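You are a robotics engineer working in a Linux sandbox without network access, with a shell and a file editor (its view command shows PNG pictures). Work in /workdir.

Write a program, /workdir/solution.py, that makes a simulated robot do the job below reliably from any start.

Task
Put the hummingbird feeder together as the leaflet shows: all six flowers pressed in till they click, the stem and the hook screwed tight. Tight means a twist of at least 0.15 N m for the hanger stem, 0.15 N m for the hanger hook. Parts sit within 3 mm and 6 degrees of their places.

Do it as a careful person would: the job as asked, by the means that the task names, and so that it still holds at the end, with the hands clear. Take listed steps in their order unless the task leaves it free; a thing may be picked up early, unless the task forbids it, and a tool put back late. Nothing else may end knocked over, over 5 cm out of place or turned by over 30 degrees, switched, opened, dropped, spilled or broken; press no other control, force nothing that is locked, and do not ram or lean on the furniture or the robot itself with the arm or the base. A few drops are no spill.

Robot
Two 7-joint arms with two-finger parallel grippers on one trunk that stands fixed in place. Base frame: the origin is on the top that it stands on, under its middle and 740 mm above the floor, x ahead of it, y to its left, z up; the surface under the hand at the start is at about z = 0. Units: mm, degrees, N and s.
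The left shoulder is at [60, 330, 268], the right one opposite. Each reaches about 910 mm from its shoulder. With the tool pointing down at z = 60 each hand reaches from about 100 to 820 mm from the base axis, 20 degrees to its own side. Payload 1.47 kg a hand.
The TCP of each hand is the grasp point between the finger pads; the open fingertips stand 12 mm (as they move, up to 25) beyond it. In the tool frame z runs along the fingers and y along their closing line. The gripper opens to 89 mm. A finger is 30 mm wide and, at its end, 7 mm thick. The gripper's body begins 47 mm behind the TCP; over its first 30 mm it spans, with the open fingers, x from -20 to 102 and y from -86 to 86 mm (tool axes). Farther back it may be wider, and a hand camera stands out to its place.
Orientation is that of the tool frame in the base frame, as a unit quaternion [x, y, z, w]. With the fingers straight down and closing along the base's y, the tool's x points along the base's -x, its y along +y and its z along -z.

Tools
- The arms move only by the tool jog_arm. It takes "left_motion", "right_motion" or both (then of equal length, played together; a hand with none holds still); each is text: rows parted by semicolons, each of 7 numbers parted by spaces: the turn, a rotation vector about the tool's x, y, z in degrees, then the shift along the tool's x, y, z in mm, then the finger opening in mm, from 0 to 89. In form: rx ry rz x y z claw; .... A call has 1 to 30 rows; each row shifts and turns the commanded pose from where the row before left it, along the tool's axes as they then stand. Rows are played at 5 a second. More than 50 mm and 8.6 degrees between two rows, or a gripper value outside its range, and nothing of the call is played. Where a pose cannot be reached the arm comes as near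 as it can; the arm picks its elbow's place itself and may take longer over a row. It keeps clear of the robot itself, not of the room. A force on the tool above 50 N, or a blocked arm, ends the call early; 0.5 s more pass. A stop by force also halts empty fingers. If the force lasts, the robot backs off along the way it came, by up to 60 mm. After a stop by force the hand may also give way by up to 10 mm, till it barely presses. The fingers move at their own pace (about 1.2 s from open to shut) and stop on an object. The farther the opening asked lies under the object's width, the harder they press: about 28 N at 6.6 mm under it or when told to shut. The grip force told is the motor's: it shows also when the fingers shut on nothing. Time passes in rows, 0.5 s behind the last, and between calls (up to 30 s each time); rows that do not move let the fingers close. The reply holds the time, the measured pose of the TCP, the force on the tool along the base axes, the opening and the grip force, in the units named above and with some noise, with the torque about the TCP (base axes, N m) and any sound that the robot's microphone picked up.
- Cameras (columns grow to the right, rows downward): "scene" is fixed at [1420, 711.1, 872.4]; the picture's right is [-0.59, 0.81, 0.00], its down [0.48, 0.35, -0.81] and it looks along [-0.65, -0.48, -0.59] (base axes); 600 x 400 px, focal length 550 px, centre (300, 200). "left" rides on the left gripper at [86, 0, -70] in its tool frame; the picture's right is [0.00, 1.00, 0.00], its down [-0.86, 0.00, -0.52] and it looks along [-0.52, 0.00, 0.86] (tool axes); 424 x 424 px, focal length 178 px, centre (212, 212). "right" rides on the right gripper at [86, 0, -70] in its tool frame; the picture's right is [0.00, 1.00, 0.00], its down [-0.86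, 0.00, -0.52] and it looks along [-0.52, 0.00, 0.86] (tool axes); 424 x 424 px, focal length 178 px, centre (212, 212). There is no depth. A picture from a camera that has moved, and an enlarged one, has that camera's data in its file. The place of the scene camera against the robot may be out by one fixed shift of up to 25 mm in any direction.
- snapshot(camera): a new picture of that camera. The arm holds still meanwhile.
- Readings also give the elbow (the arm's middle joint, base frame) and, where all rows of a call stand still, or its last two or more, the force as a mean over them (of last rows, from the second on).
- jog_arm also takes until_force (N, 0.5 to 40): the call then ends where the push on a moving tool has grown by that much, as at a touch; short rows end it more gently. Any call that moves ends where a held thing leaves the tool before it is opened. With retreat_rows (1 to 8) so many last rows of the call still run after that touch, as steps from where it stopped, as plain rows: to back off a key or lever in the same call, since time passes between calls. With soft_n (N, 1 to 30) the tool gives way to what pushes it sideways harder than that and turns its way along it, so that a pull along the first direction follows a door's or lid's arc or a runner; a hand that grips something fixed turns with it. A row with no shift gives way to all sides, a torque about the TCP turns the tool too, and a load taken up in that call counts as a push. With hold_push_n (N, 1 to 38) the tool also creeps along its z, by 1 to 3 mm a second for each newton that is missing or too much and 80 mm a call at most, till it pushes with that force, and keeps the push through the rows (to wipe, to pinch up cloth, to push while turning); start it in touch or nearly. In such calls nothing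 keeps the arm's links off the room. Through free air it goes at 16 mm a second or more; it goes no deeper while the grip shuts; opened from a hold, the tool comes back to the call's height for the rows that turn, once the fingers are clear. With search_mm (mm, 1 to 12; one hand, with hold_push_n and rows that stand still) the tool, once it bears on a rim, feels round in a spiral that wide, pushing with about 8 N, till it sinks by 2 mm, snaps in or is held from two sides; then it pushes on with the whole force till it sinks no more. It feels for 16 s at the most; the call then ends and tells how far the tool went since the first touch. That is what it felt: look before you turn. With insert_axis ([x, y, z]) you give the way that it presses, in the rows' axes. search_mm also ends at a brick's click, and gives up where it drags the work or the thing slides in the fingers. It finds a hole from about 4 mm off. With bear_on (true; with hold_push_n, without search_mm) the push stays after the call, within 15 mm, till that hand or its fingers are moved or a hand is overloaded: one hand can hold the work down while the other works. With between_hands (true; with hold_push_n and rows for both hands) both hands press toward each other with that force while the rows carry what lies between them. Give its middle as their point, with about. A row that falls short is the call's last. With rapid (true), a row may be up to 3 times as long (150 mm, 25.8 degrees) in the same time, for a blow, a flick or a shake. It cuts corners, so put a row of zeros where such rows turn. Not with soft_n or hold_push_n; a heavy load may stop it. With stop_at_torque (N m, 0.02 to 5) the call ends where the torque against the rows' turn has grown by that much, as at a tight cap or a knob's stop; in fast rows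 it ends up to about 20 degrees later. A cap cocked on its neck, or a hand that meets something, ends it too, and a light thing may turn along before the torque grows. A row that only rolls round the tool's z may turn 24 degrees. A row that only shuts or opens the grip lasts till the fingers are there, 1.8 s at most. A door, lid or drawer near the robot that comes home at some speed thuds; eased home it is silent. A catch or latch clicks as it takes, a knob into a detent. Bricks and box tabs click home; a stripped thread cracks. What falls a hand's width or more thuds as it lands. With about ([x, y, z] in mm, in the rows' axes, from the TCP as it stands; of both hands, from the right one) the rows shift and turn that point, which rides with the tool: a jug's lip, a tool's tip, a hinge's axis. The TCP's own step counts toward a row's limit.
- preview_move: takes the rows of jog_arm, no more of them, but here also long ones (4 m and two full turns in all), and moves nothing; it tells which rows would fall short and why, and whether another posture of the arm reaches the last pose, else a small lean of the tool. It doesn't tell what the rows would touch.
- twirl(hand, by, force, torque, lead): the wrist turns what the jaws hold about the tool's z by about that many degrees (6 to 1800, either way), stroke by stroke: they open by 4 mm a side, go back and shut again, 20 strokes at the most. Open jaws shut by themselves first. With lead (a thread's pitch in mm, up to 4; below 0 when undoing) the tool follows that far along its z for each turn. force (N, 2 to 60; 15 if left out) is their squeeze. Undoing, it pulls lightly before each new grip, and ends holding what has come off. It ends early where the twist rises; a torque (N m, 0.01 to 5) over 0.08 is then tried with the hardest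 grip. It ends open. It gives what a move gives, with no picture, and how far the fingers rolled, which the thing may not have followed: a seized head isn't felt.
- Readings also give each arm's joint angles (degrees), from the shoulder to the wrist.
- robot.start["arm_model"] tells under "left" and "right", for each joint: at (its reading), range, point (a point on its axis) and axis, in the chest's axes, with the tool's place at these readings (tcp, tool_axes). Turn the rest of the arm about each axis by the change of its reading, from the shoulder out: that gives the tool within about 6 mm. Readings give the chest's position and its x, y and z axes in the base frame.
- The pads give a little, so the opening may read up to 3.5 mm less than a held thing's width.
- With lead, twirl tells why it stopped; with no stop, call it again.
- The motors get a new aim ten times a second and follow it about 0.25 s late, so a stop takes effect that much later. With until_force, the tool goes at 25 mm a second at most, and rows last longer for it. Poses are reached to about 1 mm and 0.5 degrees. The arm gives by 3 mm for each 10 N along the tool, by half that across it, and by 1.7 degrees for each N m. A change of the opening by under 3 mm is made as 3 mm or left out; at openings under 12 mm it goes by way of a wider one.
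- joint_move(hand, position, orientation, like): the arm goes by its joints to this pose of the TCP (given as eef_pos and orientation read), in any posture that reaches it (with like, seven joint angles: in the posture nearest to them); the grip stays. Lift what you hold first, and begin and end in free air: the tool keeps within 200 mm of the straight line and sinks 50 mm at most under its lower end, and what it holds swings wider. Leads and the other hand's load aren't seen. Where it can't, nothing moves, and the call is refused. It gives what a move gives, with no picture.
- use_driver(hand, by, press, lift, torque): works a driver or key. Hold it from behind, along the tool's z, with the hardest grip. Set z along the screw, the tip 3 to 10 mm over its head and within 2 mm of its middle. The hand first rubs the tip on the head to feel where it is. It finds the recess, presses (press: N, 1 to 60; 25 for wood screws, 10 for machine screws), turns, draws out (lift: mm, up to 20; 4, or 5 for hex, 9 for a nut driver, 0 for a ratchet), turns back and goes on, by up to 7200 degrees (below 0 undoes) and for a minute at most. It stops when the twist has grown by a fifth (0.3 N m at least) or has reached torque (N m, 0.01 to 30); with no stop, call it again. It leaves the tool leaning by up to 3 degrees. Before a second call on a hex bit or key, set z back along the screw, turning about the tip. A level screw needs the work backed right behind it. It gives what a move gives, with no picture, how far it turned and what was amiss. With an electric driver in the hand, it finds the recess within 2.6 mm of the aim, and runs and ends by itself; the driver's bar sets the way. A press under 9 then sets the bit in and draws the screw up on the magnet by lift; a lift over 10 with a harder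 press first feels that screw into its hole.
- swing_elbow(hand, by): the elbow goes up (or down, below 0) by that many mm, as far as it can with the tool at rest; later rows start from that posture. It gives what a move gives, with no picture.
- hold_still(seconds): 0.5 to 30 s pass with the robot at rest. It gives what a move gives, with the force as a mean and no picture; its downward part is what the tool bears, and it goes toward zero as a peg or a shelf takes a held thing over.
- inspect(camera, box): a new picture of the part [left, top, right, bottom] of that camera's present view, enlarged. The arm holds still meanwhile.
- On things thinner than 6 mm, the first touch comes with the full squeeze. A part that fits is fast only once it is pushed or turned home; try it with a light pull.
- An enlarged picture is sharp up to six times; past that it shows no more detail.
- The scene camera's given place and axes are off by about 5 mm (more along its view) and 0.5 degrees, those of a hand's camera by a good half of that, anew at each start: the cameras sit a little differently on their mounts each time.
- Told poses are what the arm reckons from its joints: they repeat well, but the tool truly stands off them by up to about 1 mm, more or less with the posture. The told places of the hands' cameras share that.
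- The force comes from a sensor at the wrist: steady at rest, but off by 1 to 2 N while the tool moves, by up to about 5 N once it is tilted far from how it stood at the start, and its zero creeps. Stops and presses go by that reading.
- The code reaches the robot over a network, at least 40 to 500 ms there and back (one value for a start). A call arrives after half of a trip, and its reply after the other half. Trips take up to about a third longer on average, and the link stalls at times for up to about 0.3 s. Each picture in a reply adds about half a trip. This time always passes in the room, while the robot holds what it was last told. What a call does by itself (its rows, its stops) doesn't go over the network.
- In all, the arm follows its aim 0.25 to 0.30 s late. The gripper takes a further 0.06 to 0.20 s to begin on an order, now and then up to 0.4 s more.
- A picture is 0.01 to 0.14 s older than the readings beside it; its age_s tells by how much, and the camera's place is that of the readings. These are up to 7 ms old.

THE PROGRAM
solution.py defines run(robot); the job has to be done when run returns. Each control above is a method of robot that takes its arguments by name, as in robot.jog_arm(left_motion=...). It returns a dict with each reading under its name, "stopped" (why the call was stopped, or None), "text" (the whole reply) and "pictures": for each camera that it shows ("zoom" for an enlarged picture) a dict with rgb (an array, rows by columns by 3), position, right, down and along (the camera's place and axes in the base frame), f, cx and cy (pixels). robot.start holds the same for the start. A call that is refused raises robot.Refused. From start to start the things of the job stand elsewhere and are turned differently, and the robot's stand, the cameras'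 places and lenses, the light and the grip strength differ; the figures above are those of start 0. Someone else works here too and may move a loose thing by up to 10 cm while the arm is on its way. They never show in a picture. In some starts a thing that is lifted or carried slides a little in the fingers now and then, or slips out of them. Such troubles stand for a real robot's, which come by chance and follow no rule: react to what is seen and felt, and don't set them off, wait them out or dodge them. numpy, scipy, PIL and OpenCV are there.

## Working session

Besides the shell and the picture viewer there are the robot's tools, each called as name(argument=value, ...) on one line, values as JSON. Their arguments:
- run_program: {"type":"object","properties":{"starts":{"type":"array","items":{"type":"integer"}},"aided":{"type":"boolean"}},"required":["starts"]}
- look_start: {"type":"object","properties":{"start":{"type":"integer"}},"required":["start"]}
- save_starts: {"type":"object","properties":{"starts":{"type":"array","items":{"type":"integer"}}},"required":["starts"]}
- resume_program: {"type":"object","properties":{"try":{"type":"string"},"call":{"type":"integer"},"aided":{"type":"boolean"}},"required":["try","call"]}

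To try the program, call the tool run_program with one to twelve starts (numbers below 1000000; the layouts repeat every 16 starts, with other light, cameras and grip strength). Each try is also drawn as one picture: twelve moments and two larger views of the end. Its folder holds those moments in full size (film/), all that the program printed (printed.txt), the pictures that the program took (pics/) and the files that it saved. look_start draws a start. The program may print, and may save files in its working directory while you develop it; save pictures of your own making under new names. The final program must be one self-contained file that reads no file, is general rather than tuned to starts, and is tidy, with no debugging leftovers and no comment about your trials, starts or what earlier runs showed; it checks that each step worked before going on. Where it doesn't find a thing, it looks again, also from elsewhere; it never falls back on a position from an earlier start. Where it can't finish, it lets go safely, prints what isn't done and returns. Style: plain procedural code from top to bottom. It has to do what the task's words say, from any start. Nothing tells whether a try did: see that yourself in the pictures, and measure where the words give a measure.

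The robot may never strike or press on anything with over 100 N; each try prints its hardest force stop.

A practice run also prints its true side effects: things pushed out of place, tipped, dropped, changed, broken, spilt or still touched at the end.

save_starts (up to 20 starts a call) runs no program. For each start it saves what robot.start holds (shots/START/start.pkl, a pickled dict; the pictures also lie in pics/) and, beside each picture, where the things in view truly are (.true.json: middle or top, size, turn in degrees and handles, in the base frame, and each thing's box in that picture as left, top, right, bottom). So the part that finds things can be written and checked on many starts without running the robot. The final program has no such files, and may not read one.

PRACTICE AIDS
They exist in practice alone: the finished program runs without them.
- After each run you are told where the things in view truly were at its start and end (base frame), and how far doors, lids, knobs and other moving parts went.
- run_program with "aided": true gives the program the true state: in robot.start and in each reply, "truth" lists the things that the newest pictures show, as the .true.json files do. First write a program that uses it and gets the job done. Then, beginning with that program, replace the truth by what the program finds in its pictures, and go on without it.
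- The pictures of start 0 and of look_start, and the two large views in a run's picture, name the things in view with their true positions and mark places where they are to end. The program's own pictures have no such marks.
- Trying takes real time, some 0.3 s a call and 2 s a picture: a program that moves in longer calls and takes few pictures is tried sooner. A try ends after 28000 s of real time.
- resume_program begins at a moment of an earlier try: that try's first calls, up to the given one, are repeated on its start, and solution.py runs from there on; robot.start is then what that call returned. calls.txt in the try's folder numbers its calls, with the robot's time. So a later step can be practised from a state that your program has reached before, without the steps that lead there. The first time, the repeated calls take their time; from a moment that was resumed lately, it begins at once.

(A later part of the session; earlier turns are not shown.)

run_program(starts=[0,2,3,5,6,8,9,12], aided=true)

```text
start 0: the program ran to its end; ended at 1247 s after 784 calls; force stops 0; side effects: none; picture: runs/021_start0/film.png
truly, at the start (base frame, mm): feeder dish middle [552.0, -6.0, 30.0], turned 171.0 degrees; feeder cover middle [634.0, -293.0, 24.0], turned 106.0 degrees; ant moat middle [480.0, 296.0, 25.0], turned 151.0 degrees; feeder flower middle [600.0, 166.0, 22.0], turned 27.0 degrees; feeder flower middle [569.0, 440.0, 22.0], turned 136.0 degrees; feeder flower middle [364.0, 298.0, 22.0], turned 148.0 degrees; feeder flower middle [365.0, 194.0, 19.0], turned 84.0 degrees; feeder flower middle [446.0, 147.0, 9.0], turned -106.0 degrees; feeder flower middle [664.0, 431.0, 22.0], turned 134.0 degrees; hanger stem middle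 [450.0, 220.0, 65.0], turned 90.0 degrees; hanger hook middle [690.0, 279.0, 12.0], turned -108.0 degrees; feeder leaflet middle [202.0, 8.0, 133.0], turned 81.0 degrees; white peg board middle [520.0, 305.0, 12.0], turned 90.0 degrees
truly, at the end (base frame, mm): feeder dish middle [564.0, -1.0, 30.0], turned -147.0 degrees; feeder cover middle [564.0, -1.0, 41.0], turned 179.0 degrees; ant moat middle [564.0, -1.0, 144.0], turned 52.0 degrees; feeder flower middle [618.0, -2.0, 43.0], turned 59.0 degrees; feeder flower middle [538.0, 46.0, 43.0], turned 132.0 degrees; feeder flower middle [591.0, -48.0, 43.0], turned 156.0 degrees; feeder flower middle [510.0, 0.0, 43.0], turned -39.0 degrees; feeder flower middle [592.0, 46.0, 43.0], turned -89.0 degrees; feeder flower middle [537.0, -47.0, 43.0], turned 132.0 degrees; hanger stem middle [564.0, -1.0, 109.0], turned -126.0 degrees; hanger hook middle [564.0, 0.0, 186.0], turned 94.0 degrees; white cutting board middle [537.0, -344.0, 5.0], turned 95.0 degrees; white peg board middle [520.0, 305.0, 12.0], turned 90.0 degrees
[c250 t388] Trouble: the flower had to be taken out into the open first.
[c784 t1247] The feeder is put together.

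start 2: the program crashed; ended at 65 s after 38 calls; force stops 0; side effects: none; picture: runs/021_start2/film.png
truly, at the start (base frame, mm): feeder dish middle [578.0, -41.0, 30.0], turned -88.0 degrees; feeder cover middle [593.0, -281.0, 24.0], turned 91.0 degrees; ant moat middle [391.0, 405.0, 25.0], turned 26.0 degrees; feeder flower middle [598.0, 200.0, 19.0], turned -96.0 degrees; feeder flower middle [378.0, 231.0, 22.0], turned -54.0 degrees; feeder flower middle [682.0, 377.0, 22.0], turned 163.0 degrees; feeder flower middle [524.0, 197.0, 22.0], turned -164.0 degrees; feeder flower middle [521.0, 283.0, 22.0], turned 103.0 degrees; feeder flower middle [445.0, 298.0, 22.0], turned 102.0 degrees; hanger stem middle [451.0, 214.0, 65.0], turned 89.0 degrees; hanger hook middle [682.0, 441.0, 13.0], turned -109.0 degrees; feeder leaflet middle [199.0, 8.0, 133.0], turned 80.0 degrees; white peg board middle [522.0, 298.0, 12.0], turned 89.0 degrees; white cutting board middle [525.0, -334.0, 5.0], turned 87.0 degrees
truly, at the end (base frame, mm): feeder dish middle [578.0, -41.0, 30.0], turned -88.0 degrees; feeder cover middle [594.0, -280.0, 24.0], turned 92.0 degrees; ant moat middle [391.0, 405.0, 25.0], turned 26.0 degrees; feeder flower middle [598.0, 200.0, 19.0], turned -96.0 degrees; feeder flower middle [378.0, 231.0, 22.0], turned -54.0 degrees; feeder flower middle [682.0, 377.0, 22.0], turned 163.0 degrees; feeder flower middle [524.0, 197.0, 22.0], turned -164.0 degrees; feeder flower middle [521.0, 283.0, 22.0], turned 103.0 degrees; feeder flower middle [445.0, 298.0, 22.0], turned 102.0 degrees; hanger stem middle [451.0, 214.0, 65.0], turned 89.0 degrees; hanger hook middle [682.0, 441.0, 13.0], turned -109.0 degrees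; white cutting board middle [525.0, -334.0, 5.0], turned 87.0 degrees; white peg board middle [522.0, 298.0, 12.0], turned 89.0 degrees
[c37 t62] Trouble: the right hand was stopped: stopped in row 5 (right hand): the held thing left the tool; the commanded pose is now the measured one.
Traceback (most recent call last):
  File "solution.py", line 1607, in run
    while undone and attempt(*undone[0][:2]):
                     ~~~~~~~^^^^^^^^^^^^^^^^
  File "solution.py", line 1701, in attempt
    return _attempt(step, min(tries, DEV['maxtries'] or tries))
  File "solution.py", line 1580, in attempt
    step()
    ~~~~^^
  File "solution.py", line 1465, in put_cover_on
    cover, dish = known("cover")[0], known("dish")[0]
                  ~~~~~~~~~~~~~~^^^
IndexError: list index out of range

start 3: the program ran to its end; ended at 880 s after 538 calls; force stops 0; side effects: none; picture: runs/021_start3/film.png
truly, at the start (base frame, mm): feeder dish middle [640.0, -144.0, 30.0], turned -128.0 degrees; feeder cover middle [620.0, -444.0, 24.0], turned 68.0 degrees; ant moat middle [722.0, 264.0, 25.0], turned 147.0 degrees; feeder flower middle [685.0, 361.0, 9.0], turned 53.0 degrees; feeder flower middle [701.0, 91.0, 22.0], turned 177.0 degrees; feeder flower middle [581.0, 293.0, 19.0], turned 80.0 degrees; feeder flower middle [565.0, 36.0, 9.0], turned 86.0 degrees; feeder flower middle [391.0, 227.0, 9.0], turned 46.0 degrees; feeder flower middle [430.0, 95.0, 22.0], turned -28.0 degrees; hanger stem middle [500.0, 120.0, 65.0], turned 90.0 degrees; hanger hook middle [644.0, 165.0, 18.0], turned 171.0 degrees; feeder leaflet middle [246.0, -152.0, 133.0], turned 90.0 degrees; white peg board middle [570.0, 205.0, 12.0], turned 90.0 degrees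; white cutting board middle [566.0, -434.0, 5.0], turned 87.0 degrees
truly, at the end (base frame, mm): feeder dish middle [645.0, -146.0, 30.0], turned -142.0 degrees; feeder cover middle [646.0, -145.0, 41.0], turned 77.0 degrees; ant moat middle [646.0, -146.0, 144.0], turned 52.0 degrees; feeder flower middle [606.0, -108.0, 43.0], turned -24.0 degrees; feeder flower middle [633.0, -198.0, 43.0], turned 133.0 degrees; feeder flower middle [698.0, -130.0, 43.0], turned -142.0 degrees; feeder flower middle [685.0, -182.0, 43.0], turned 103.0 degrees; feeder flower middle [658.0, -93.0, 43.0], turned -94.0 degrees; feeder flower middle [594.0, -161.0, 43.0], turned -56.0 degrees; hanger stem middle [645.0, -146.0, 109.0], turned 174.0 degrees; hanger hook middle [645.0, -145.0, 186.0], turned 91.0 degrees; white cutting board middle [566.0, -434.0, 5.0], turned 87.0 degrees; feeder leaflet middle [246.0, -152.0, 133.0], turned 90.0 degrees
[c423 t673] Trouble: the hook had to be taken out into the open first.
[c538 t880] The feeder is put together.

start 5: the program ran to its end; ended at 567 s after 296 calls; force stops 0; side effects: none; picture: runs/021_start5/film.png
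truly, at the start (base frame, mm): feeder dish middle [489.0, -118.0, 30.0], turned -78.0 degrees; feeder cover middle [431.0, -423.0, 24.0], turned -120.0 degrees; ant moat middle [407.0, 265.0, 25.0], turned 10.0 degrees; feeder flower middle [647.0, 208.0, 9.0], turned -165.0 degrees; feeder flower middle [598.0, 336.0, 22.0], turned -24.0 degrees; feeder flower middle [347.0, 339.0, 22.0], turned 25.0 degrees; feeder flower middle [312.0, 129.0, 22.0], turned -69.0 degrees; feeder flower middle [477.0, 208.0, 22.0], turned 74.0 degrees; feeder flower middle [480.0, 80.0, 22.0], turned -122.0 degrees; hanger stem middle [398.0, 120.0, 65.0], turned 88.0 degrees; hanger hook middle [344.0, 234.0, 18.0], turned 66.0 degrees; white peg board middle [471.0, 203.0, 12.0], turned 88.0 degrees; feeder leaflet middle [173.0, -25.0, 133.0], turned 88.0 degrees
truly, at the end (base frame, mm): feeder dish middle [491.0, -118.0, 30.0], turned -78.0 degrees; feeder cover middle [492.0, -119.0, 41.0], turned -76.0 degrees; ant moat middle [407.0, 265.0, 25.0], turned 10.0 degrees; feeder flower middle [544.0, -134.0, 44.0], turned 116.0 degrees; feeder flower middle [530.0, -82.0, 44.0], turned -70.0 degrees; feeder flower middle [453.0, -156.0, 44.0], turned -7.0 degrees; feeder flower middle [312.0, 129.0, 22.0], turned -69.0 degrees; feeder flower middle [505.0, -171.0, 44.0], turned 27.0 degrees; feeder flower middle [449.0, 136.0, 22.0], turned 141.0 degrees; hanger stem middle [398.0, 120.0, 65.0], turned 92.0 degrees; hanger hook middle [344.0, 234.0, 18.0], turned 66.0 degrees; white cutting board middle [477.0, -396.0, 5.0], turned 85.0 degrees
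[c108 t205] Trouble: the left hand did not get hold of the flower.
[c161 t302] Trouble: the left hand was stopped: stopped in row 2 (left hand): the arm was blocked (forearm on something outside); the commanded pose is now the measured one.
[c273 t515] Trouble: the left hand did not get hold of the flower.
[c294 t562] Trouble: the left hand did not get hold of the flower.
[c296 t567] Not done: set the flowers in their holes, press the flowers in, screw the stem tight, put the moat on, screw the hook tight.

start 6: the program crashed; ended at 67 s after 38 calls; force stops 0; side effects: none; picture: runs/021_start6/film.png
truly, at the start (base frame, mm): feeder dish middle [530.0, -104.0, 30.0], turned -105.0 degrees; feeder cover middle [680.0, -356.0, 24.0], turned -4.0 degrees; ant moat middle [520.0, 173.0, 25.0], turned -159.0 degrees; feeder flower middle [637.0, 238.0, 19.0], turned -75.0 degrees; feeder flower middle [562.0, 308.0, 9.0], turned -98.0 degrees; feeder flower middle [698.0, 325.0, 9.0], turned 108.0 degrees; feeder flower middle [717.0, 226.0, 22.0], turned 139.0 degrees; feeder flower middle [413.0, 93.0, 22.0], turned -79.0 degrees; feeder flower middle [614.0, 35.0, 19.0], turned -159.0 degrees; hanger stem middle [500.0, 70.0, 65.0], turned 90.0 degrees; hanger hook middle [423.0, 233.0, 17.0], turned -179.0 degrees; feeder leaflet middle [241.0, -78.0, 133.0], turned 91.0 degrees; white cutting board middle [574.0, -375.0, 5.0], turned 91.0 degrees; white peg board middle [570.0, 155.0, 12.0], turned 90.0 degrees
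truly, at the end (base frame, mm): feeder dish middle [530.0, -104.0, 30.0], turned -105.0 degrees; feeder cover middle [680.0, -356.0, 24.0], turned -4.0 degrees; ant moat middle [520.0, 173.0, 25.0], turned -159.0 degrees; feeder flower middle [637.0, 238.0, 19.0], turned -75.0 degrees; feeder flower middle [562.0, 308.0, 9.0], turned -98.0 degrees; feeder flower middle [698.0, 325.0, 9.0], turned 108.0 degrees; feeder flower middle [717.0, 226.0, 22.0], turned 139.0 degrees; feeder flower middle [413.0, 93.0, 22.0], turned -79.0 degrees; feeder flower middle [614.0, 35.0, 19.0], turned -159.0 degrees; hanger stem middle [500.0, 70.0, 65.0], turned 90.0 degrees; hanger hook middle [423.0, 233.0, 17.0], turned -179.0 degrees; white cutting board middle [574.0, -375.0, 5.0], turned 91.0 degrees
[c36 t63] Trouble: the right hand was stopped: stopped in row 4 (right hand): the held thing left the tool; the commanded pose is now the measured one.
Traceback (most recent call last):
  File "solution.py", line 1607, in run
    while undone and attempt(*undone[0][:2]):
                     ~~~~~~~^^^^^^^^^^^^^^^^
  File "solution.py", line 1701, in attempt
    return _attempt(step, min(tries, DEV['maxtries'] or tries))
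  File "solution.py", line 1580, in attempt
    step()
    ~~~~^^
  File "solution.py", line 1465, in put_cover_on
    cover, dish = known("cover")[0], known("dish")[0]
                  ~~~~~~~~~~~~~~^^^
IndexError: list index out of range

start 8: the program ran to its end; ended at 720 s after 465 calls; force stops 0; side effects: hf hook is still touched; picture: runs/021_start8/film.png
truly, at the start (base frame, mm): feeder dish middle [557.0, -72.0, 30.0], turned 28.0 degrees; feeder cover middle [576.0, -442.0, 24.0], turned 86.0 degrees; ant moat middle [620.0, 108.0, 22.0], turned 23.0 degrees; feeder flower middle [537.0, 274.0, 22.0], turned 100.0 degrees; feeder flower middle [398.0, 113.0, 22.0], turned 153.0 degrees; feeder flower middle [525.0, 403.0, 9.0], turned -65.0 degrees; feeder flower middle [443.0, 246.0, 22.0], turned 83.0 degrees; feeder flower middle [423.0, 182.0, 22.0], turned -11.0 degrees; feeder flower middle [687.0, 139.0, 22.0], turned -67.0 degrees; hanger stem middle [469.0, 158.0, 65.0], turned 96.0 degrees; hanger hook middle [387.0, 333.0, 18.0], turned -98.0 degrees; feeder leaflet middle [206.0, 57.0, 133.0], turned 86.0 degrees; white peg board middle [531.0, 249.0, 12.0], turned 96.0 degrees; white cutting board middle [544.0, -352.0, 5.0], turned 90.0 degrees
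truly, at the end (base frame, mm): feeder dish middle [564.0, -73.0, 30.0], turned -3.0 degrees; feeder cover middle [565.0, -73.0, 41.0], turned 89.0 degrees; ant moat middle [563.0, -73.0, 144.0], turned 81.0 degrees; feeder flower middle [519.0, -45.0, 43.0], turned 16.0 degrees; feeder flower middle [564.0, -127.0, 43.0], turned 104.0 degrees; feeder flower middle [566.0, -19.0, 43.0], turned 71.0 degrees; feeder flower middle [612.0, -46.0, 43.0], turned 30.0 degrees; feeder flower middle [518.0, -99.0, 43.0], turned -72.0 degrees; feeder flower middle [611.0, -100.0, 43.0], turned -111.0 degrees; hanger stem middle [564.0, -73.0, 109.0], turned -175.0 degrees; hanger hook middle [626.0, 228.0, 214.0], turned 30.0 degrees; white peg board middle [531.0, 249.0, 12.0], turned 96.0 degrees
[c465 t720] Trouble: the left arm has no free way.
[c465 t720] Trouble: the left arm has no free way.
[c465 t720] Trouble: the left arm has no free way.
[c465 t720] Trouble: the left arm has no free way.
[c465 t720] Trouble: the left arm has no free way.
[c465 t720] Trouble: the left arm has no free way.
[c465 t720] Not done: screw the hook tight.

start 9: the program ran to its end; ended at 1139 s after 622 calls; force stops 0; side effects: none; picture: runs/021_start9/film.png
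truly, at the start (base frame, mm): feeder dish middle [588.0, -141.0, 30.0], turned 0.0 degrees; feeder cover middle [608.0, -365.0, 24.0], turned -71.0 degrees; ant moat middle [488.0, 142.0, 25.0], turned 70.0 degrees; feeder flower middle [420.0, 139.0, 22.0], turned -15.0 degrees; feeder flower middle [749.0, 137.0, 9.0], turned -56.0 degrees; feeder flower middle [555.0, 161.0, 19.0], turned 132.0 degrees; feeder flower middle [448.0, 28.0, 22.0], turned -71.0 degrees; feeder flower middle [413.0, 191.0, 22.0], turned 64.0 degrees; feeder flower middle [658.0, 227.0, 22.0], turned 62.0 degrees; hanger stem middle [500.0, 20.0, 65.0], turned 90.0 degrees; hanger hook middle [490.0, 246.0, 12.0], turned -52.0 degrees; feeder leaflet middle [259.0, -148.0, 133.0], turned 92.0 degrees; white peg board middle [570.0, 105.0, 12.0], turned 90.0 degrees
truly, at the end (base frame, mm): feeder dish middle [606.0, -136.0, 30.0], turned -81.0 degrees; feeder cover middle [606.0, -137.0, 41.0], turned -141.0 degrees; ant moat middle [605.0, -136.0, 144.0], turned -4.0 degrees; feeder flower middle [656.0, -156.0, 43.0], turned -90.0 degrees; feeder flower middle [556.0, -117.0, 43.0], turned -179.0 degrees; feeder flower middle [614.0, -190.0, 43.0], turned 139.0 degrees; feeder flower middle [564.0, -170.0, 43.0], turned -135.0 degrees; feeder flower middle [648.0, -103.0, 43.0], turned -52.0 degrees; feeder flower middle [598.0, -83.0, 43.0], turned -19.0 degrees; hanger stem middle [606.0, -136.0, 109.0], turned 115.0 degrees; hanger hook middle [606.0, -136.0, 186.0], turned 120.0 degrees; white cutting board middle [568.0, -475.0, 5.0], turned 93.0 degrees; feeder leaflet middle [259.0, -148.0, 133.0], turned 92.0 degrees
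[c305 t528] Trouble: the stud is not to be seen in its place.
[c340 t596] Trouble: the stud is not to be seen in its place.
[c482 t871] Trouble: the left hand did not get hold of the moat.
[c622 t1138] The feeder is put together.

start 12: the program ran to its end; ended at 195 s after 109 calls; force stops 0; side effects: hf flower0 is still touched; picture: runs/021_start12/film.png
truly, at the start (base frame, mm): feeder dish middle [510.0, -106.0, 30.0], turned -12.0 degrees; feeder cover middle [552.0, -496.0, 24.0], turned -145.0 degrees; ant moat middle [391.0, 152.0, 23.0], turned 59.0 degrees; feeder flower middle [724.0, 68.0, 22.0], turned 143.0 degrees; feeder flower middle [542.0, 278.0, 22.0], turned -85.0 degrees; feeder flower middle [684.0, 290.0, 22.0], turned 107.0 degrees; feeder flower middle [558.0, 193.0, 22.0], turned 82.0 degrees; feeder flower middle [725.0, 157.0, 22.0], turned 15.0 degrees; feeder flower middle [430.0, 248.0, 22.0], turned 24.0 degrees; hanger stem middle [493.0, 73.0, 65.0], turned 89.0 degrees; hanger hook middle [489.0, 124.0, 18.0], turned -33.0 degrees; feeder leaflet middle [269.0, -175.0, 133.0], turned 87.0 degrees; white peg board middle [565.0, 157.0, 12.0], turned 89.0 degrees
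truly, at the end (base frame, mm): feeder dish middle [509.0, -105.0, 30.0], turned -12.0 degrees; feeder cover middle [509.0, -105.0, 41.0], turned -90.0 degrees; ant moat middle [391.0, 152.0, 23.0], turned 59.0 degrees; feeder flower middle [724.0, 68.0, 51.0], turned 143.0 degrees; feeder flower middle [542.0, 278.0, 22.0], turned -85.0 degrees; feeder flower middle [684.0, 290.0, 22.0], turned 107.0 degrees; feeder flower middle [558.0, 193.0, 22.0], turned 82.0 degrees; feeder flower middle [725.0, 157.0, 22.0], turned 15.0 degrees; feeder flower middle [430.0, 248.0, 22.0], turned 24.0 degrees; hanger stem middle [493.0, 73.0, 65.0], turned 89.0 degrees; hanger hook middle [489.0, 124.0, 18.0], turned -33.0 degrees; white peg board middle [565.0, 157.0, 12.0], turned 89.0 degrees; white cutting board middle [575.0, -445.0, 5.0], turned 90.0 degrees; feeder leaflet middle [269.0, -175.0, 133.0], turned 87.0 degrees
[c109 t195] Trouble: the left arm has no free way.
[c109 t195] Trouble: the left arm has no free way.
[c109 t195] Trouble: the left arm has no free way.
[c109 t195] Trouble: the left arm has no free way.
[c109 t195] Trouble: the left arm has no free way.
[c109 t195] Trouble: the left arm has no free way.
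[c109 t195] Not done: set the flowers in their holes, press the flowers in, screw the stem tight, put the moat on, screw the hook tight.
```

```bash
cd /workdir; for s in 2 6; do echo "--- $s"; cat runs/021_start$s/log.txt; tail -n 8 runs/021_start$s/calls.txt | cut -c1-260; done; ls runs/021_start2 runs/021_start2/film
```

```text
--- 2
== [c0 t0] survey
== [c12 t21] put_cover_on
   [c14 t25] locate right d001 cover [591.4, -279.1, 10.0] tilt 0.0 agree 0.96 moved [-1.1 -0.8 -0. ] TRUE d=[-1.6  1.9 -4.3] tilt 0 
   [c25 t44] calibrate right [1.54, 2.08, -5.11, -0.02, 0.13, 0.09] d002 cover [592.8, -281.3, 12.2] tilt 0.0 agree 0.95 moved [ 1.4 -2.2  2.2] 
   [c28 t48] locate right d003 dish [578.3, -41.3, -0.0] tilt 0.0 agree 0.89 moved [ 0. -0. -0.] TRUE d=[ 0.3 -0.3  2. ] tilt 0 
   [c36 t61] pick right (21, 0, 0, 6) w 32.1 hd 1 tl 0 d004 cover [593.1, -281.4, 12.2] tilt 0.3 agree 0.92 moved [ 0.3 -0.1  0.1] 
     stop [c37 t62] stopped in row 5 (righ t hand): the held thing left the tool; the commanded pose is now the measured one [ 592.6 -281.1  174.8] F [-0.2, 0.3, 0.4] Tz 0.0
Trouble: the right hand was stopped: stopped in row 5 (right hand): the held thing left the tool; the commanded pose is now the measured one.
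31 53.3 s jog_arm
32 53.5 s inspect
33 54.8 s jog_arm
34 57.5 s jog_arm
35 59.3 s jog_arm
36 60.9 s jog_arm
37 62.5 s jog_arm
38 64.5 s joint_move
--- 6
== [c0 t0] survey
== [c12 t21] put_cover_on
   [c14 t26] locate right d001 cover [680.0, -355.0, 10.0] tilt 0.0 agree 0.95 moved [0. 0. 0.] TRUE d=[ 0.   1.  -4.2] tilt 0 
   [c25 t45] calibrate right [-2.01, 1.71, 5.47, 0.02, -0.02, 0.43] d002 cover [680.1, -356.2, 11.7] tilt 0.0 agree 0.94 moved [ 0.1 -1.2  1.7] 
   [c28 t48] locate right d003 dish [530.2, -104.1, -0.0] tilt 0.0 agree 0.94 moved [-0.  0. -0.] TRUE d=[ 0.2 -0.1  2. ] tilt 0 
     stop [c36 t63] stopped in row 4 (righ t hand): the held thing left the tool; the commanded pose is now the measured one [ 679.7 -355.8   82.3] F [0.2, -0.4, -0.4] Tz 0.01
   [c36 t63] pick FAILED d004 agree 0.92
Trouble: the right hand was stopped: stopped in row 4 (right hand): the held thing left the tool; the commanded pose is now the measured one.
31 55.5 s jog_arm
32 55.7 s inspect
33 57.1 s jog_arm
34 59.8 s jog_arm
35 61.6 s jog_arm
36 63.3 s jog_arm
37 64.9 s jog_arm
38 67.0 s joint_move
runs/021_start2:
calls.txt
d001_locate_cover.jpg
d002_cal_cover.jpg
d003_locate_dish.jpg
d004_pick_cover.jpg
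film
film.png
log.txt
pics
printed.txt
solution.py
state_put_cover_on.pkl
state_survey.pkl
views.pkl

runs/021_start2/film:
00_0s.png
01_9s.png
02_15s.png
03_21s.png
04_29s.png
05_34s.png
06_40s.png
07_46s.png
08_52s.png
09_58s.png
10_65s.png
11_65s.png
```

```bash
cd /workdir; cut -c1-200 runs/021_start5/log.txt
```

```text
== [c0 t0] survey
== [c12 t22] put_cover_on
   [c14 t27] locate right d001 cover [432.5, -422.1, 10.0] tilt 0.0 agree 0.97 moved [0.2 0.1 0. ] TRUE d=[ 1.5  0.9 -4.2] tilt 0 
   [c23 t44] calibrate right [-2.02, 1.97, 3.09, 0.31, -0.15, -0.03] d002 cover [430.9, -422.8, 11.2] tilt 0.0 agree 0.86 moved [-1.7 -0.7  1.2] 
   [c26 t49] locate right d003 dish [488.2, -117.1, -0.0] tilt 0.0 agree 0.95 moved [-0.  0. -0.] TRUE d=[-0.8  0.9  2. ] tilt 0 
   [c34 t66] pick right (21, 0, 0, 6) w 30.9 hd -15 tl 0 d004 cover [430.7, -423.0, 11.5] tilt 0.2 agree 0.94 moved [-0.1 -0.2  0.3] 
   [c38 t72] measure_held d005 cover agree 0.77 shift(tool) [-0.1  0.2  0.6] axis change 0.6 w 30.9 TRUE d=[-0.8  0.4 -3.3] tilt 0 
     stop [c40 t77] stopped in row 8 (righ force [ 488.2 -116.5   69. ] F [0.1, 0.2, -1.3] Tz 0.0
   [c40 t77] lower [ 488.2 -117.1   51.8] depth 23.7 hd 30 tl 0 
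   [c41 t77] find_stud d006 stud [489.1, -117.2, 59.8] tilt 0.0 agree 0.88 moved [ 1.  -0.2  0. ] 
== [c43 t81] set_flowers
   [c47 t88] locate left d007 cover [486.7, -118.9, 28.2] tilt 0.0 agree 0.97 moved [0.1 0.2 0. ] TRUE d=[-2.3 -1.9 -3.1] tilt 0 
   [c56 t105] calibrate left [-1.08, 1.02, 4.0, 0.51, -0.03, 0.45] d008 cover [488.7, -118.0, 27.6] tilt 0.0 agree 0.98 moved [ 2.   1.  -0.6] 
   [c60 t110] locate left d009 cover [488.1, -118.0, 27.6] tilt 0.0 agree 0.99 moved [-0.  0. -0.] TRUE d=[-0.9 -1.  -3.7] tilt 0 
   [c64 t117] examine d011 flower [481.4, 78.5, 11.3] tilt 3.0 agree 0.94 TRUE d=[ 0.8 -1.2  0.8] tilt 0 
   [c64 t117] open_holes open 6 filled 0 
   [c71 t128] examine d013 flower [332.3, 127.2, 42.8] tilt 117.9 agree 0.80 TRUE d=[10.1 -1.  15.4] tilt 0 
   [c75 t138] examine d014 flower [640.7, 201.4, 3.6] tilt 58.0 agree 0.92 TRUE d=[0.6 0.4 0.7] tilt 58 
   [c79 t146] examine d015 flower [598.6, 335.5, 10.2] tilt 0.9 agree 0.95 TRUE d=[ 0.5 -0.4 -0.2] tilt 0 
   [c83 t154] examine d016 stem [398.4, 119.6, 8.9] tilt 0.2 agree 0.85 TRUE d=[ 0.2 -0.5 -0.8] tilt 0 
   [c87 t162] examine d017 flower [478.3, 207.7, 10.9] tilt 2.2 agree 0.94 TRUE d=[ 0.9 -0.5  0.4] tilt 0 
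   [c91 t170] examine d018 flower [347.7, 339.6, 10.2] tilt 2.1 agree 0.95 TRUE d=[ 0.5  0.2 -0.2] tilt 0 
   [c95 t178] examine d019 hook [320.6, 244.7, 22.1] tilt 100.4 agree 0.78 TRUE d=[-0.  -0.5 -0.7] tilt 101 
   [c99 t186] examine d020 moat [407.2, 264.8, 9.5] tilt 0.4 agree 0.96 TRUE d=[ 0.2 -0.3 -0.5] tilt 0 
   [c108 t205] pick FAILED d021 agree 0.96
Trouble: the left hand did not get hold of the flower.
   [c113 t214] locate left d022 cover [488.8, -117.9, 27.6] tilt 0.0 agree 0.99 moved [-0.  0. -0.] TRUE d=[-0.2 -0.9 -3.7] tilt 0 
   [c113 t214] open_holes open 6 filled 0 
   [c120 t228] examine d025 flower [449.7, 135.3, -6.6] tilt 1.3 agree 0.92 TRUE d=[  0.5  -0.5 -17.1] tilt 180 
   [c128 t245] pick left (19, 0, 0, 6) w 27.9 hd -2 tl 2 d026 flower [478.1, 207.5, 10.9] tilt 2.0 agree 0.96 moved [-0.2 -0.2 -0. ] 
   [c132 t251] measure_held d027 flower agree 0.80 shift(tool) [0.5 0.4 0.2] axis change 0.4 w 27.9 TRUE d=[ 0.2 -1.5  1. ] tilt 2 
   [c135 t256] lower [ 502.  -170.5   40.1] depth 5.7 hd -45 tl 1 
   [c141 t265] locate left d028 cover [488.4, -117.5, 27.6] tilt 0.0 agree 0.98 moved [-0.  0. -0.] TRUE d=[ 0.4 -0.5 -3.7] tilt 0 
   [c141 t265] open_holes open 5 filled 1 
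   [c152 t287] pick left (19, 60, -8, 3) w 27.9 hd 53 tl 13 d031 flower [640.7, 201.7, 3.5] tilt 57.9 agree 0.97 moved [ 0.   0.3 -0. ] 
   [c156 t294] measure_held d032 flower agree 0.90 shift(tool) [0.2 0.2 0.5] axis change 2.9 w 27.5 TRUE d=[-0.7 -0.2  6.5] tilt 1 
     stop [c159 t300] stopped in row 5 (left force [ 532.7 -122.4   80.7] F [-0.9, -0.5, 0.5] Tz 0.08
   [c159 t300] lower [ 541.5 -132.9   40.1] depth -4.4 hd -45 tl 64 
     stop [c161 t302] stopped in row 2 (left  hand): the arm was blocked (forearm on something outside); the commanded pose is now the measured one [ 531.4 -121.    81.4] F [-0.2, -0.4, 0.1] Tz 0.07
Trouble: the left hand was stopped: stopped in row 2 (left hand): the arm was blocked (forearm on something outside); the commanded pose is now the measured one.
     stop [c165 t313] stopped in row 7 (left force [460.1 193.4  51.7] F [-0.6, -0.5, 0.2] Tz -0.04
   [c167 t316] set_down  
   [c180 t339] survey {'board': ([470.0, 204.0], -2), 'leaflet': ([290.0, -24.0], 5)}[('dish', [485.0, -107.0]), ('cover', [485.0, -107.0]), ('flower', [332.0, 127.0]), ('flower', [599.0, 336.0]), ('s
   [c184 t348] locate left d033 cover [492.0, -119.5, 27.6] tilt 0.0 agree 0.99 moved [-0.  0. -0.] TRUE d=[ 0.  -0.5 -3.7] tilt 0 
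   [c184 t348] open_holes open 5 filled 1 
   [c191 t360] examine d036 flower [432.7, 192.9, 13.2] tilt 58.8 agree 0.94 TRUE d=[ 1.3 -0.7  0.2] tilt 58 
   [c199 t377] pick left (19, 60, -8, 3) w 29.2 hd 14 tl 1 d037 flower [432.7, 193.4, 13.2] tilt 58.8 agree 0.95 moved [ 0.   0.5 -0. ] 
   [c203 t384] measure_held d038 flower agree 0.89 shift(tool) [0.  0.4 0.1] axis change 0.5 w 29.2 TRUE d=[ 0.9 -1.8  1. ] tilt 2 
   [c206 t390] lower [ 544.7 -135.1   40.1] depth 5.2 hd -45 tl 60 
   [c212 t400] locate left d039 cover [492.0, -119.4, 27.5] tilt 0.1 agree 0.98 moved [-0.  0. -0.] TRUE d=[-0.  -0.4 -3.7] tilt 0 
   [c212 t400] open_holes open 4 filled 2 
   [c217 t408] examine NOTHING at [579.4 128.5  22. ] d041 
   [c225 t424] pick left (19, 0, 0, 6) w 28.8 hd -1 tl 1 d042 flower [598.7, 335.1, 10.3] tilt 0.7 agree 0.97 moved [ 0.1 -0.4  0. ] 
   [c229 t430] measure_held d043 flower agree 0.83 shift(tool) [0.5 0.5 0.1] axis change 0.4 w 28.8 TRUE d=[-0.  -0.6  0.1] tilt 1 
   [c232 t435] lower [530.3 -82.4  40. ] depth 5.9 hd -45 tl 0 
   [c238 t444] locate left d044 cover [492.2, -118.7, 27.5] tilt 0.1 agree 0.98 moved [-0.  0. -0.] TRUE d=[ 0.2  0.3 -3.7] tilt 0 
   [c238 t444] open_holes open 3 filled 3 
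   [c249 t467] pick left (19, 0, 0, 6) w 28.8 hd 7 tl 2 d047 flower [348.1, 339.3, 10.2] tilt 1.9 agree 0.96 moved [ 0.4 -0.2 -0. ] 
   [c253 t475] measure_held d048 flower agree 0.80 shift(tool) [-0.5  0.6 -0.1] axis change 1.6 w 27.5 TRUE d=[-0.5 -0.5 -0.7] tilt 1 
   [c256 t480] lower [ 452.3 -157.4   40. ] depth 6.2 hd -45 tl 2 
   [c262 t489] locate left d049 cover [492.1, -119.0, 27.5] tilt 0.1 agree 0.99 moved [0. 0. 0.] TRUE d=[ 0.1  0.  -3.7] tilt 0 
   [c262 t489] open_holes open 2 filled 4 
     stop [c271 t512] stopped in row 10 (lef force [451.5 135.1  39. ] F [-0.8, 0.1, -0.3] Tz 0.0
   [c273 t515] pick FAILED d052 agree 0.91
Trouble: the left hand did not get hold of the flower.
   [c278 t526] locate left d053 cover [491.7, -119.0, 27.5] tilt 0.1 agree 0.99 moved [ 0. -0.  0.] TRUE d=[-0.3  0.  -3.7] tilt 0 
   [c278 t526] open_holes open 2 filled 4 
   [c285 t537] examine d056 flower [449.2, 135.6, -7.7] tilt 0.5 agree 0.92 TRUE d=[  0.2  -0.5 -18.2] tilt 180 
   [c294 t562] pick FAILED d057 agree 0.73
Trouble: the left hand did not get hold of the flower.
== [c294 t562] free_hands
Not done: set the flowers in their holes, press the flowers in, screw the stem tight, put the moat on, screw the hook tight.
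```

```bash
cd /workdir; echo "--- 8"; sed -n '/press_flowers/,$p' runs/021_start8/log.txt | cut -c1-170 | grep -v "twist by"; echo "--- 12"; tail -n 22 runs/021_start12/log.txt | cut -c1-200; ls -l --time-style=full-iso runs/021_start*/log.txt runs/021_start0/solution.py runs/021_start0/state_survey.pkl | cut -c30-
```

```text
--- 8
== [c250 t368] press_flowers
   [c254 t377] locate right d050 cover [555.6, -71.8, 26.2] tilt 0.0 agree 0.92 moved [ 0. -0.  0.] TRUE d=[-0.4  0.2 -5.1] tilt 0 
   [c254 t377] open_holes open 0 filled 6 
     stop [c258 t386] stopped in row 10 (rig force [583.6 -24.5  78.7] F [0.8, 0.1, 0.6] Tz 0.0
      [c258 t386] ['heard: snap']
     stop [c261 t390] stopped in row 10 (rig force [531.1 -25.2  78.5] F [0.0, -0.4, 0.8] Tz 0.0
      [c261 t390] ['heard: snap']
     stop [c264 t395] stopped in row 10 (rig force [500.6 -71.8  78.5] F [1.0, 0.2, 0.5] Tz 0.0
      [c264 t395] ['heard: snap']
     stop [c267 t400] stopped in row 10 (rig force [ 528.3 -119.7   78.6] F [-0.4, -0.3, 1.6] Tz 0.01
      [c267 t400] ['heard: snap']
     stop [c270 t405] stopped in row 10 (rig force [ 583.3 -118.2   78.7] F [-0.7, -0.4, 1.0] Tz 0.01
      [c270 t405] ['heard: snap']
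     stop [c273 t410] stopped in row 10 (rig force [610.2 -71.8  78.8] F [0.8, 0.1, 0.8] Tz 0.01
      [c273 t410] ['heard: snap']
== [c274 t411] screw_stem_on
   [c278 t416] locate right d052 cover [561.6, -69.0, 26.2] tilt 0.0 agree 0.93 moved [ 0. -0.  0.] TRUE d=[-0.4 -0.  -5.1] tilt 0 
   [c291 t439] pick right (73.3, 0, 0, 16) w 19.5 hd 48 tl 0 d054 stem [468.9, 157.2, 6.8] tilt 0.3 agree 0.86 moved [-0.3 -0.4  0.1] 
   [c295 t446] measure_held d055 stem agree 0.94 shift(tool) [ 0.3  0.6 -0.1] axis change 0.4 w 19.5 TRUE d=[ 1.6 -0.1 -3.4] tilt 0 
   [c296 t446] find_stud d056 stud [562.2, -69.1, 59.0] tilt 0.0 agree 0.76 moved [ 0.6 -0.1  0. ] 
   [c299 t451] borne -1.90 z 145.5 j7 -149 
     stop [c301 t454] stopped in row 5 (righ force [562.9 -69.4 136.6] F [1.3, 0.5, -0.2] Tz 0.01
   [c301 t454] lower [562.2 -69.1  59. ] depth 3.9 hd 179 tl 1 
   [c305 t466] borne -4.70 z 139.7 j7 134 
     stop [c329 t530] stopped in row 25 (rig torque [562.3 -69.4 133.7] F [-0.6, -1.1, 1.3] Tz -0.02
      Tz 0.04 Fz 14.4 z 132.4 j7 -141.7
      Tz -0.02 Fz 14.6 z 131.4 j7 -138.5
      Tz 0.13 Fz 13.1 z 131.1 j7 -135.6
      Tz 0.21 Fz 12.7 z 130.9 j7 -132.3
      Tz 0.14 Fz 11.7 z 130.8 j7 -128.8
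      Tz 0.23 Fz 12.0 z 130.6 j7 -125.5
      Tz 0.14 Fz 11.5 z 130.1 j7 -122.4
      Tz 0.12 Fz 10.7 z 129.6 j7 -119.2
   [c351 t557] tighten False 
     stop [c356 t565] stopped in row 4 (righ torque [563.2 -67.  133.3] F [-0.1, -0.5, 0.0] Tz -0.03
      Tz 0.1 Fz 17.3 z 133.1 j7 -142.2
      Tz 0.14 Fz 15.9 z 132.6 j7 -139.1
      Tz 0.14 Fz 15.2 z 132.1 j7 -135.6
      Tz 0.13 Fz 14.0 z 131.3 j7 -132.2
      Tz 0.1 Fz 12.9 z 130.6 j7 -129.0
      Tz 0.09 Fz 11.5 z 130.1 j7 -125.5
      Tz 0.14 Fz 12.6 z 129.5 j7 -122.2
      Tz 0.12 Fz 11.5 z 129.2 j7 -118.9
      Tz 0.24 Fz 11.4 z 129.0 j7 -115.6
      Tz 0.17 Fz 11.6 z 129.0 j7 -112.3
      Tz 0.14 Fz 9.9 z 128.5 j7 -108.7
      Tz 0.13 Fz 9.2 z 128.2 j7 -105.3
      Tz 0.03 Fz 16.1 z 126.6 j7 -101.9
   [c384 t596] tighten False 
     stop [c389 t603] stopped in row 4 (righ torque [565.1 -70.9 133.3] F [-0.1, -1.3, -0.1] Tz 0.02
      Tz 0.16 Fz 17.2 z 132.7 j7 -146.2
      Tz 0.12 Fz 14.2 z 132.2 j7 -143.0
      Tz 0.1 Fz 12.8 z 131.5 j7 -139.5
      Tz 0.09 Fz 11.9 z 131.0 j7 -136.1
      Tz 0.12 Fz 11.1 z 130.4 j7 -132.8
      Tz 0.16 Fz 10.7 z 130.2 j7 -129.8
      Tz 0.21 Fz 10.9 z 130.0 j7 -126.4
      Tz 0.21 Fz 11.4 z 130.0 j7 -122.8
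      Tz 0.27 Fz 10.4 z 129.8 j7 -119.4
   [c409 t626] tighten True 
== [c411 t630] put_moat_on
   [c415 t638] locate left d057 cover [565.5, -72.3, 26.2] tilt 0.0 agree 0.98 moved [-0. -0. -0.] TRUE d=[ 0.5  0.7 -5.1] tilt 0 
   [c426 t654] pick left (19, 24, 0, 11) w 55.2 hd -100 tl 5 d059 moat [620.6, 113.8, 6.2] tilt 22.2 agree 0.99 moved [ 0.  -0.4 -0. ] 
   [c429 t658] measure_held d060 moat agree 0.94 shift(tool) [ 0.2 -0.1  0.2] axis change 0.4 w 55.2 TRUE d=[ 1.4 -0.6 -1.4] tilt 1 
     stop [c432 t664] stopped in row 10 (lef force [561.9 -70.8 155.7] F [0.0, 0.2, 1.0] Tz 0.0
   [c432 t664] lower [564.9 -73.1 163.7] depth 36.7 hd -45 tl 24 
== [c434 t667] screw_hook_on
   [c438 t675] locate right d061 cover [564.4, -72.2, 26.2] tilt 0.0 agree 0.90 moved [ 0. -0.  0.] TRUE d=[-0.6  0.8 -5.1] tilt 0 
   [c450 t698] pick left (5.6, -96, -8, 3) w 21.7 hd -11 tl 7 d063 hook [413.8, 329.8, 20.5] tilt 100.0 agree 0.91 moved [0.5 0.5 0.1] 
   [c451 t698] measure_held d064 hook agree 0.94 shift(tool) [-0.  -0.6 -0.7] axis change 2.1 w 21.7 TRUE d=[ 2.3  1.2 -1.6] tilt 102 
   [c457 t710] measure_held d065 hook agree 0.89 shift(tool) [-0.  -0.1 -0.2] axis change 0.5 w 21.7 TRUE d=[ 1.1 -1.7 -1.2] tilt 30 
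   [c465 t720] measure_held d066 hook agree 0.86 shift(tool) [0.1 0.5 0.3] axis change 0.6 w 4.7 TRUE d=[ 0.9  0.4 -1.5] tilt 30 
Trouble: the left arm has no free way.
Trouble: the left arm has no free way.
Trouble: the left arm has no free way.
Trouble: the left arm has no free way.
== [c465 t720] free_hands
Trouble: the left arm has no free way.
Trouble: the left arm has no free way.
Not done: screw the hook tight.
--- 12
   [c49 t87] locate left d007 cover [510.3, -102.4, 29.4] tilt 0.0 agree 0.98 moved [ 0.  -0.1  0. ] TRUE d=[ 1.3  2.6 -1.9] tilt 0 
   [c58 t104] calibrate left [-0.67, 0.96, 2.76, -0.33, 0.1, -0.22] d008 cover [509.8, -104.6, 28.8] tilt 0.0 agree 0.98 moved [-0.5 -2.2 -0.6] 
   [c62 t108] locate left d009 cover [509.9, -104.3, 28.8] tilt 0.0 agree 0.99 moved [-0.  0. -0.] TRUE d=[ 0.9  0.6 -2.4] tilt 0 
   [c66 t114] examine d011 stem [493.0, 73.3, 10.3] tilt 0.1 agree 0.79 TRUE d=[0.  0.4 0.6] tilt 0 
   [c66 t114] open_holes open 6 filled 0 
   [c73 t126] examine d013 flower [724.1, 68.2, 12.3] tilt 0.9 agree 0.94 TRUE d=[0.1 0.  1.9] tilt 0 
   [c77 t133] examine d014 flower [724.1, 157.2, 11.0] tilt 2.4 agree 0.95 TRUE d=[-0.5  0.   0.5] tilt 0 
   [c81 t140] examine d015 flower [684.4, 290.3, 11.1] tilt 1.7 agree 0.92 TRUE d=[0.2 0.  0.6] tilt 0 
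   [c85 t148] examine d016 flower [557.7, 193.3, 10.1] tilt 1.4 agree 0.91 TRUE d=[-0.5  0.  -0.3] tilt 0 
   [c89 t155] examine d017 flower [542.9, 278.4, 11.8] tilt 2.7 agree 0.90 TRUE d=[0.4 0.2 1.4] tilt 0 
   [c93 t162] examine d018 flower [430.8, 248.6, 11.5] tilt 1.9 agree 0.90 TRUE d=[0.5 0.3 1. ] tilt 0 
   [c97 t170] examine d019 hook [503.6, 146.5, 22.1] tilt 100.3 agree 0.83 TRUE d=[-0.1  1.1 -0.6] tilt 101 
   [c101 t178] examine d020 moat [397.2, 151.5, 9.0] tilt 23.7 agree 0.98 TRUE d=[ 0.2 -0.3 -0.3] tilt 23 
   [c109 t195] pick left (19, 0, 8, 6) w 28.8 hd -22 tl 1 d021 flower [724.6, 68.0, 12.3] tilt 0.9 agree 0.96 moved [ 0.5 -0.2 -0. ] 
Trouble: the left arm has no free way.
Trouble: the left arm has no free way.
Trouble: the left arm has no free way.
Trouble: the left arm has no free way.
== [c109 t195] free_hands
Trouble: the left arm has no free way.
Trouble: the left arm has no free way.
Not done: set the flowers in their holes, press the flowers in, screw the stem tight, put the moat on, screw the hook tight.
117 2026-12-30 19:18:57.787208360 +0000 runs/021_start0/log.txt
879 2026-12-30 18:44:13.025339029 +0000 runs/021_start0/solution.py
716 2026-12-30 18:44:13.664673501 +0000 runs/021_start0/state_survey.pkl
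913 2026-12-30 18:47:19.684524113 +0000 runs/021_start12/log.txt
900 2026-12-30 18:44:54.835177187 +0000 runs/021_start2/log.txt
589 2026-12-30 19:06:56.260233724 +0000 runs/021_start3/log.txt
193 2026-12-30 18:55:01.120258370 +0000 runs/021_start5/log.txt
806 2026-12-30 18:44:54.009464666 +0000 runs/021_start6/log.txt
230 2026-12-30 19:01:35.865637511 +0000 runs/021_start8/log.txt
778 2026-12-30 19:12:19.365098795 +0000 runs/021_start9/log.txt
```

```bash
cd /workdir; sed -n '/screw_stem_on/,$p' runs/021_start9/log.txt | cut -c1-170 | grep -v "twist by"
```

```text
== [c271 t469] screw_stem_on
   [c275 t475] locate right d052 cover [578.2, -147.1, 27.7] tilt 0.0 agree 0.75 moved [ 0.3 -0.2  0. ] TRUE d=[-25.8  -9.1  -3.5] tilt 0 
   [c283 t488] examine d054 flower [630.7, -90.4, 30.4] tilt 2.0 agree 0.91 TRUE d=[ 0.1  0.5 -1.1] tilt 0 
   [c287 t495] examine d055 flower [658.5, -137.4, 31.0] tilt 1.0 agree 0.92 TRUE d=[ 0.6 -0.6 -0.4] tilt 0 
   [c291 t503] examine d056 flower [549.9, -138.3, 32.9] tilt 3.5 agree 0.94 TRUE d=[ 0.6 -0.3  1.4] tilt 0 
   [c300 t522] pick right (73.3, 0, 0, 16) w 19.6 hd 43 tl 0 d057 stem [499.4, 19.3, 7.8] tilt 0.4 agree 0.88 moved [-0.6 -0.8  0.1] 
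   [c304 t528] measure_held d058 stem agree 0.93 shift(tool) [ 0.1  0.1 -0.2] axis change 0.6 w 19.6 TRUE d=[ 1.4 -1.4 -2.2] tilt 0 
   [c305 t528] find_stud FAILED d059 agree 0.00
Trouble: the stud is not to be seen in its place.
     stop [c309 t538] stopped in row 8 (righ force [433.7  56.1  89.8] F [0.0, 0.3, 0.3] Tz -0.03
   [c311 t542] set_down  
   [c316 t550] locate right d060 cover [578.2, -148.0, 27.7] tilt 0.0 agree 0.80 moved [0.1 0.3 0. ] TRUE d=[-25.8 -10.   -3.5] tilt 0 
   [c324 t564] examine d062 stem [433.7, 56.3, 8.6] tilt 0.3 agree 0.83 TRUE d=[-0.1 -0.5 -1.2] tilt 0 
   [c326 t570] examine NOTHING at [555.7 -91.7  22. ] d062 
   [c335 t589] pick right (73.3, 0, 0, 16) w 19.6 hd 44 tl 0 d063 stem [433.5, 56.0, 8.7] tilt 0.3 agree 0.87 moved [-0.2 -0.3  0.1] 
   [c339 t596] measure_held d064 stem agree 0.92 shift(tool) [ 0.2 -0.1 -0.2] axis change 0.5 w 19.6 TRUE d=[ 0.6 -0.6 -1. ] tilt 0 
   [c340 t596] find_stud FAILED d065 agree 0.00
Trouble: the stud is not to be seen in its place.
     stop [c344 t606] stopped in row 8 (righ force [433.6  56.8  90.8] F [-0.2, 0.6, 0.4] Tz -0.01
   [c346 t609] set_down  
   [c359 t631] survey {'board': ([568.0, 106.0], 0), 'leaflet': ([350.0, -142.0], 2)}[('dish', [604.0, -140.0]), ('cover', [604.0, -139.0]), ('hook', [511.0, 262.0]), ('m
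   [c362 t637] locate right d066 cover [604.4, -137.8, 27.7] tilt 0.0 agree 0.97 moved [0. 0. 0.] TRUE d=[ 0.4  0.2 -3.5] tilt 0 
   [c370 t651] examine d068 stem [433.1, 56.7, 8.4] tilt 0.3 agree 0.82 TRUE d=[ 0.3 -0.3 -1.3] tilt 0 
   [c379 t673] pick right (73.3, 0, 0, 16) w 19.6 hd 43 tl 0 d069 stem [432.8, 56.4, 8.5] tilt 0.3 agree 0.86 moved [-0.3 -0.3  0.1] 
   [c383 t679] measure_held d070 stem agree 0.94 shift(tool) [-0.2  0.1 -0.2] axis change 0.3 w 19.6 TRUE d=[ 0.6 -0.9 -1.5] tilt 0 
   [c384 t679] find_stud d071 stud [603.7, -137.8, 60.5] tilt 0.0 agree 0.71 moved [-0.7 -0.   0. ] 
   [c387 t686] borne -1.00 z 148.0 j7 -148 
     stop [c389 t689] stopped in row 5 (righ force [ 603.8 -137.9  138.8] F [-0.2, -0.1, 0.8] Tz -0.02
   [c389 t689] lower [ 603.7 -137.8   60.5] depth 4.0 hd 170 tl 0 
   [c393 t702] borne -3.70 z 141.6 j7 134 
     stop [c417 t773] stopped in row 27 (rig torque [ 604.9 -136.9  134.1] F [-1.2, 0.7, 0.4] Tz -0.02
      Tz 0.09 Fz 17.4 z 133.6 j7 -137.4
      Tz 0.12 Fz 16.5 z 133.1 j7 -134.2
      Tz 0.19 Fz 15.1 z 132.9 j7 -130.9
      Tz 0.16 Fz 15.7 z 132.6 j7 -128.0
      Tz 0.14 Fz 13.4 z 132.4 j7 -124.3
      Tz 0.1 Fz 13.0 z 131.7 j7 -120.8
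      Tz 0.08 Fz 12.0 z 131.2 j7 -117.7
      Tz 0.03 Fz 11.9 z 130.6 j7 -114.4
   [c439 t805] tighten False 
     stop [c444 t813] stopped in row 4 (righ torque [ 604.9 -135.9  134.3] F [-1.0, 0.6, 0.9] Tz 0.01
      Tz 0.1 Fz 17.8 z 133.6 j7 -139.2
      Tz 0.14 Fz 16.5 z 133.2 j7 -135.9
      Tz 0.09 Fz 15.1 z 132.5 j7 -132.1
      Tz 0.08 Fz 14.2 z 131.9 j7 -129.0
      Tz -0.02 Fz 13.2 z 131.1 j7 -125.5
      Tz 0.05 Fz 12.8 z 130.6 j7 -122.3
      Tz 0.13 Fz 11.4 z 130.3 j7 -119.0
      Tz 0.14 Fz 11.6 z 130.0 j7 -115.8
      Tz 0.17 Fz 11.2 z 129.8 j7 -112.4
   [c464 t839] tighten True 
== [c466 t843] put_moat_on
   [c470 t850] locate left d072 cover [604.8, -135.5, 27.7] tilt 0.0 agree 0.98 moved [ 0. -0.  0.] TRUE d=[-0.2  0.5 -3.5] tilt 0 
   [c482 t871] pick FAILED d074 agree 0.97
Trouble: the left hand did not get hold of the moat.
   [c487 t880] locate left d075 cover [605.0, -135.7, 27.7] tilt 0.0 agree 0.98 moved [ 0. -0.  0.] TRUE d=[ 0.   0.3 -3.5] tilt 0 
   [c494 t890] examine d077 moat [566.8, 89.6, 10.2] tilt 1.6 agree 0.95 TRUE d=[ 0.2 -0.6  0.2] tilt 0 
   [c502 t904] pick left (19, 12, 0, 11) w 53.5 hd -2 tl 11 d078 moat [567.9, 90.2, 10.0] tilt 1.4 agree 0.95 moved [ 1.   0.7 -0.2] 
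   [c505 t908] measure_held d079 moat agree 0.94 shift(tool) [-0.3 -0.1  0.1] axis change 1.4 w 53.5 TRUE d=[ 1.5  0.1 -0.4] tilt 1 
   [c508 t914] lower [ 605.6 -135.7  165.2] depth 36.5 hd -45 tl 11 
== [c510 t917] screw_hook_on
   [c514 t924] locate right d080 cover [605.0, -136.1, 27.7] tilt 0.0 agree 0.97 moved [-0.  0.  0.] TRUE d=[-0.  -0.1 -3.5] tilt 0 
   [c526 t948] pick left (5.6, -84, -8, 3) w 21.6 hd 39 tl 20 d082 hook [512.1, 263.5, 11.4] tilt 86.2 agree 0.79 moved [0.8 1.1 0. ] 
   [c527 t948] measure_held d083 hook agree 0.84 shift(tool) [ 0.  -0.4 -0. ] axis change 0.3 w 21.6 TRUE d=[1.7 1.9 0.9] tilt 86 
   [c533 t961] measure_held d084 hook agree 0.86 shift(tool) [-0.   0.  -0.2] axis change 0.5 w 20.8 TRUE d=[-0.5  0.6 -2.8] tilt 30 
   [c541 t973] measure_held d085 hook agree 0.70 shift(tool) [ 1.5 -0.2 -1.4] axis change 3.3 w 4.8 TRUE d=[-0.8 -0.8 -1.8] tilt 30 
   [c543 t980] hand_over  
   [c545 t983] measure_held d086 hook agree 0.79 shift(tool) [-0.3  0.   0. ] axis change 0.5 w 4.8 TRUE d=[ 1.4 -1.7 -1.5] tilt 3 
   [c546 t983] find_stud d087 stud [604.1, -135.7, 165.2] tilt 0.0 agree 0.80 moved [-0.9  0.3  0. ] 
   [c549 t990] borne -0.20 z 215.6 j7 -150 
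     stop [c551 t993] stopped in row 4 (righ force [ 603.9 -135.8  208.7] F [1.2, 0.0, 0.2] Tz -0.02
   [c551 t993] lower [ 604.1 -135.7  165.2] depth 2.0 hd 173 tl 3 
   [c555 t1005] borne -4.30 z 211.0 j7 138 
     stop [c597 t1104] stopped in row 8 (righ torque [ 605.3 -135.6  205.8] F [-0.6, -0.7, 0.4] Tz -0.03
      Tz 0.08 Fz 17.9 z 205.5 j7 43.8
      Tz 0.07 Fz 17.0 z 205.4 j7 47.2
      Tz 0.12 Fz 17.1 z 205.4 j7 50.6
      Tz 0.13 Fz 16.9 z 205.4 j7 53.7
      Tz 0.16 Fz 17.1 z 205.3 j7 57.0
      Tz 0.17 Fz 17.7 z 205.4 j7 60.6
      Tz 0.19 Fz 16.9 z 205.3 j7 63.7
      Tz 0.22 Fz 17.3 z 205.3 j7 67.2
      Tz 0.21 Fz 17.0 z 205.4 j7 70.6
      Tz 0.24 Fz 17.7 z 205.4 j7 74.0
   [c619 t1132] tighten True 
== [c621 t1136] free_hands
The feeder is put together.
```

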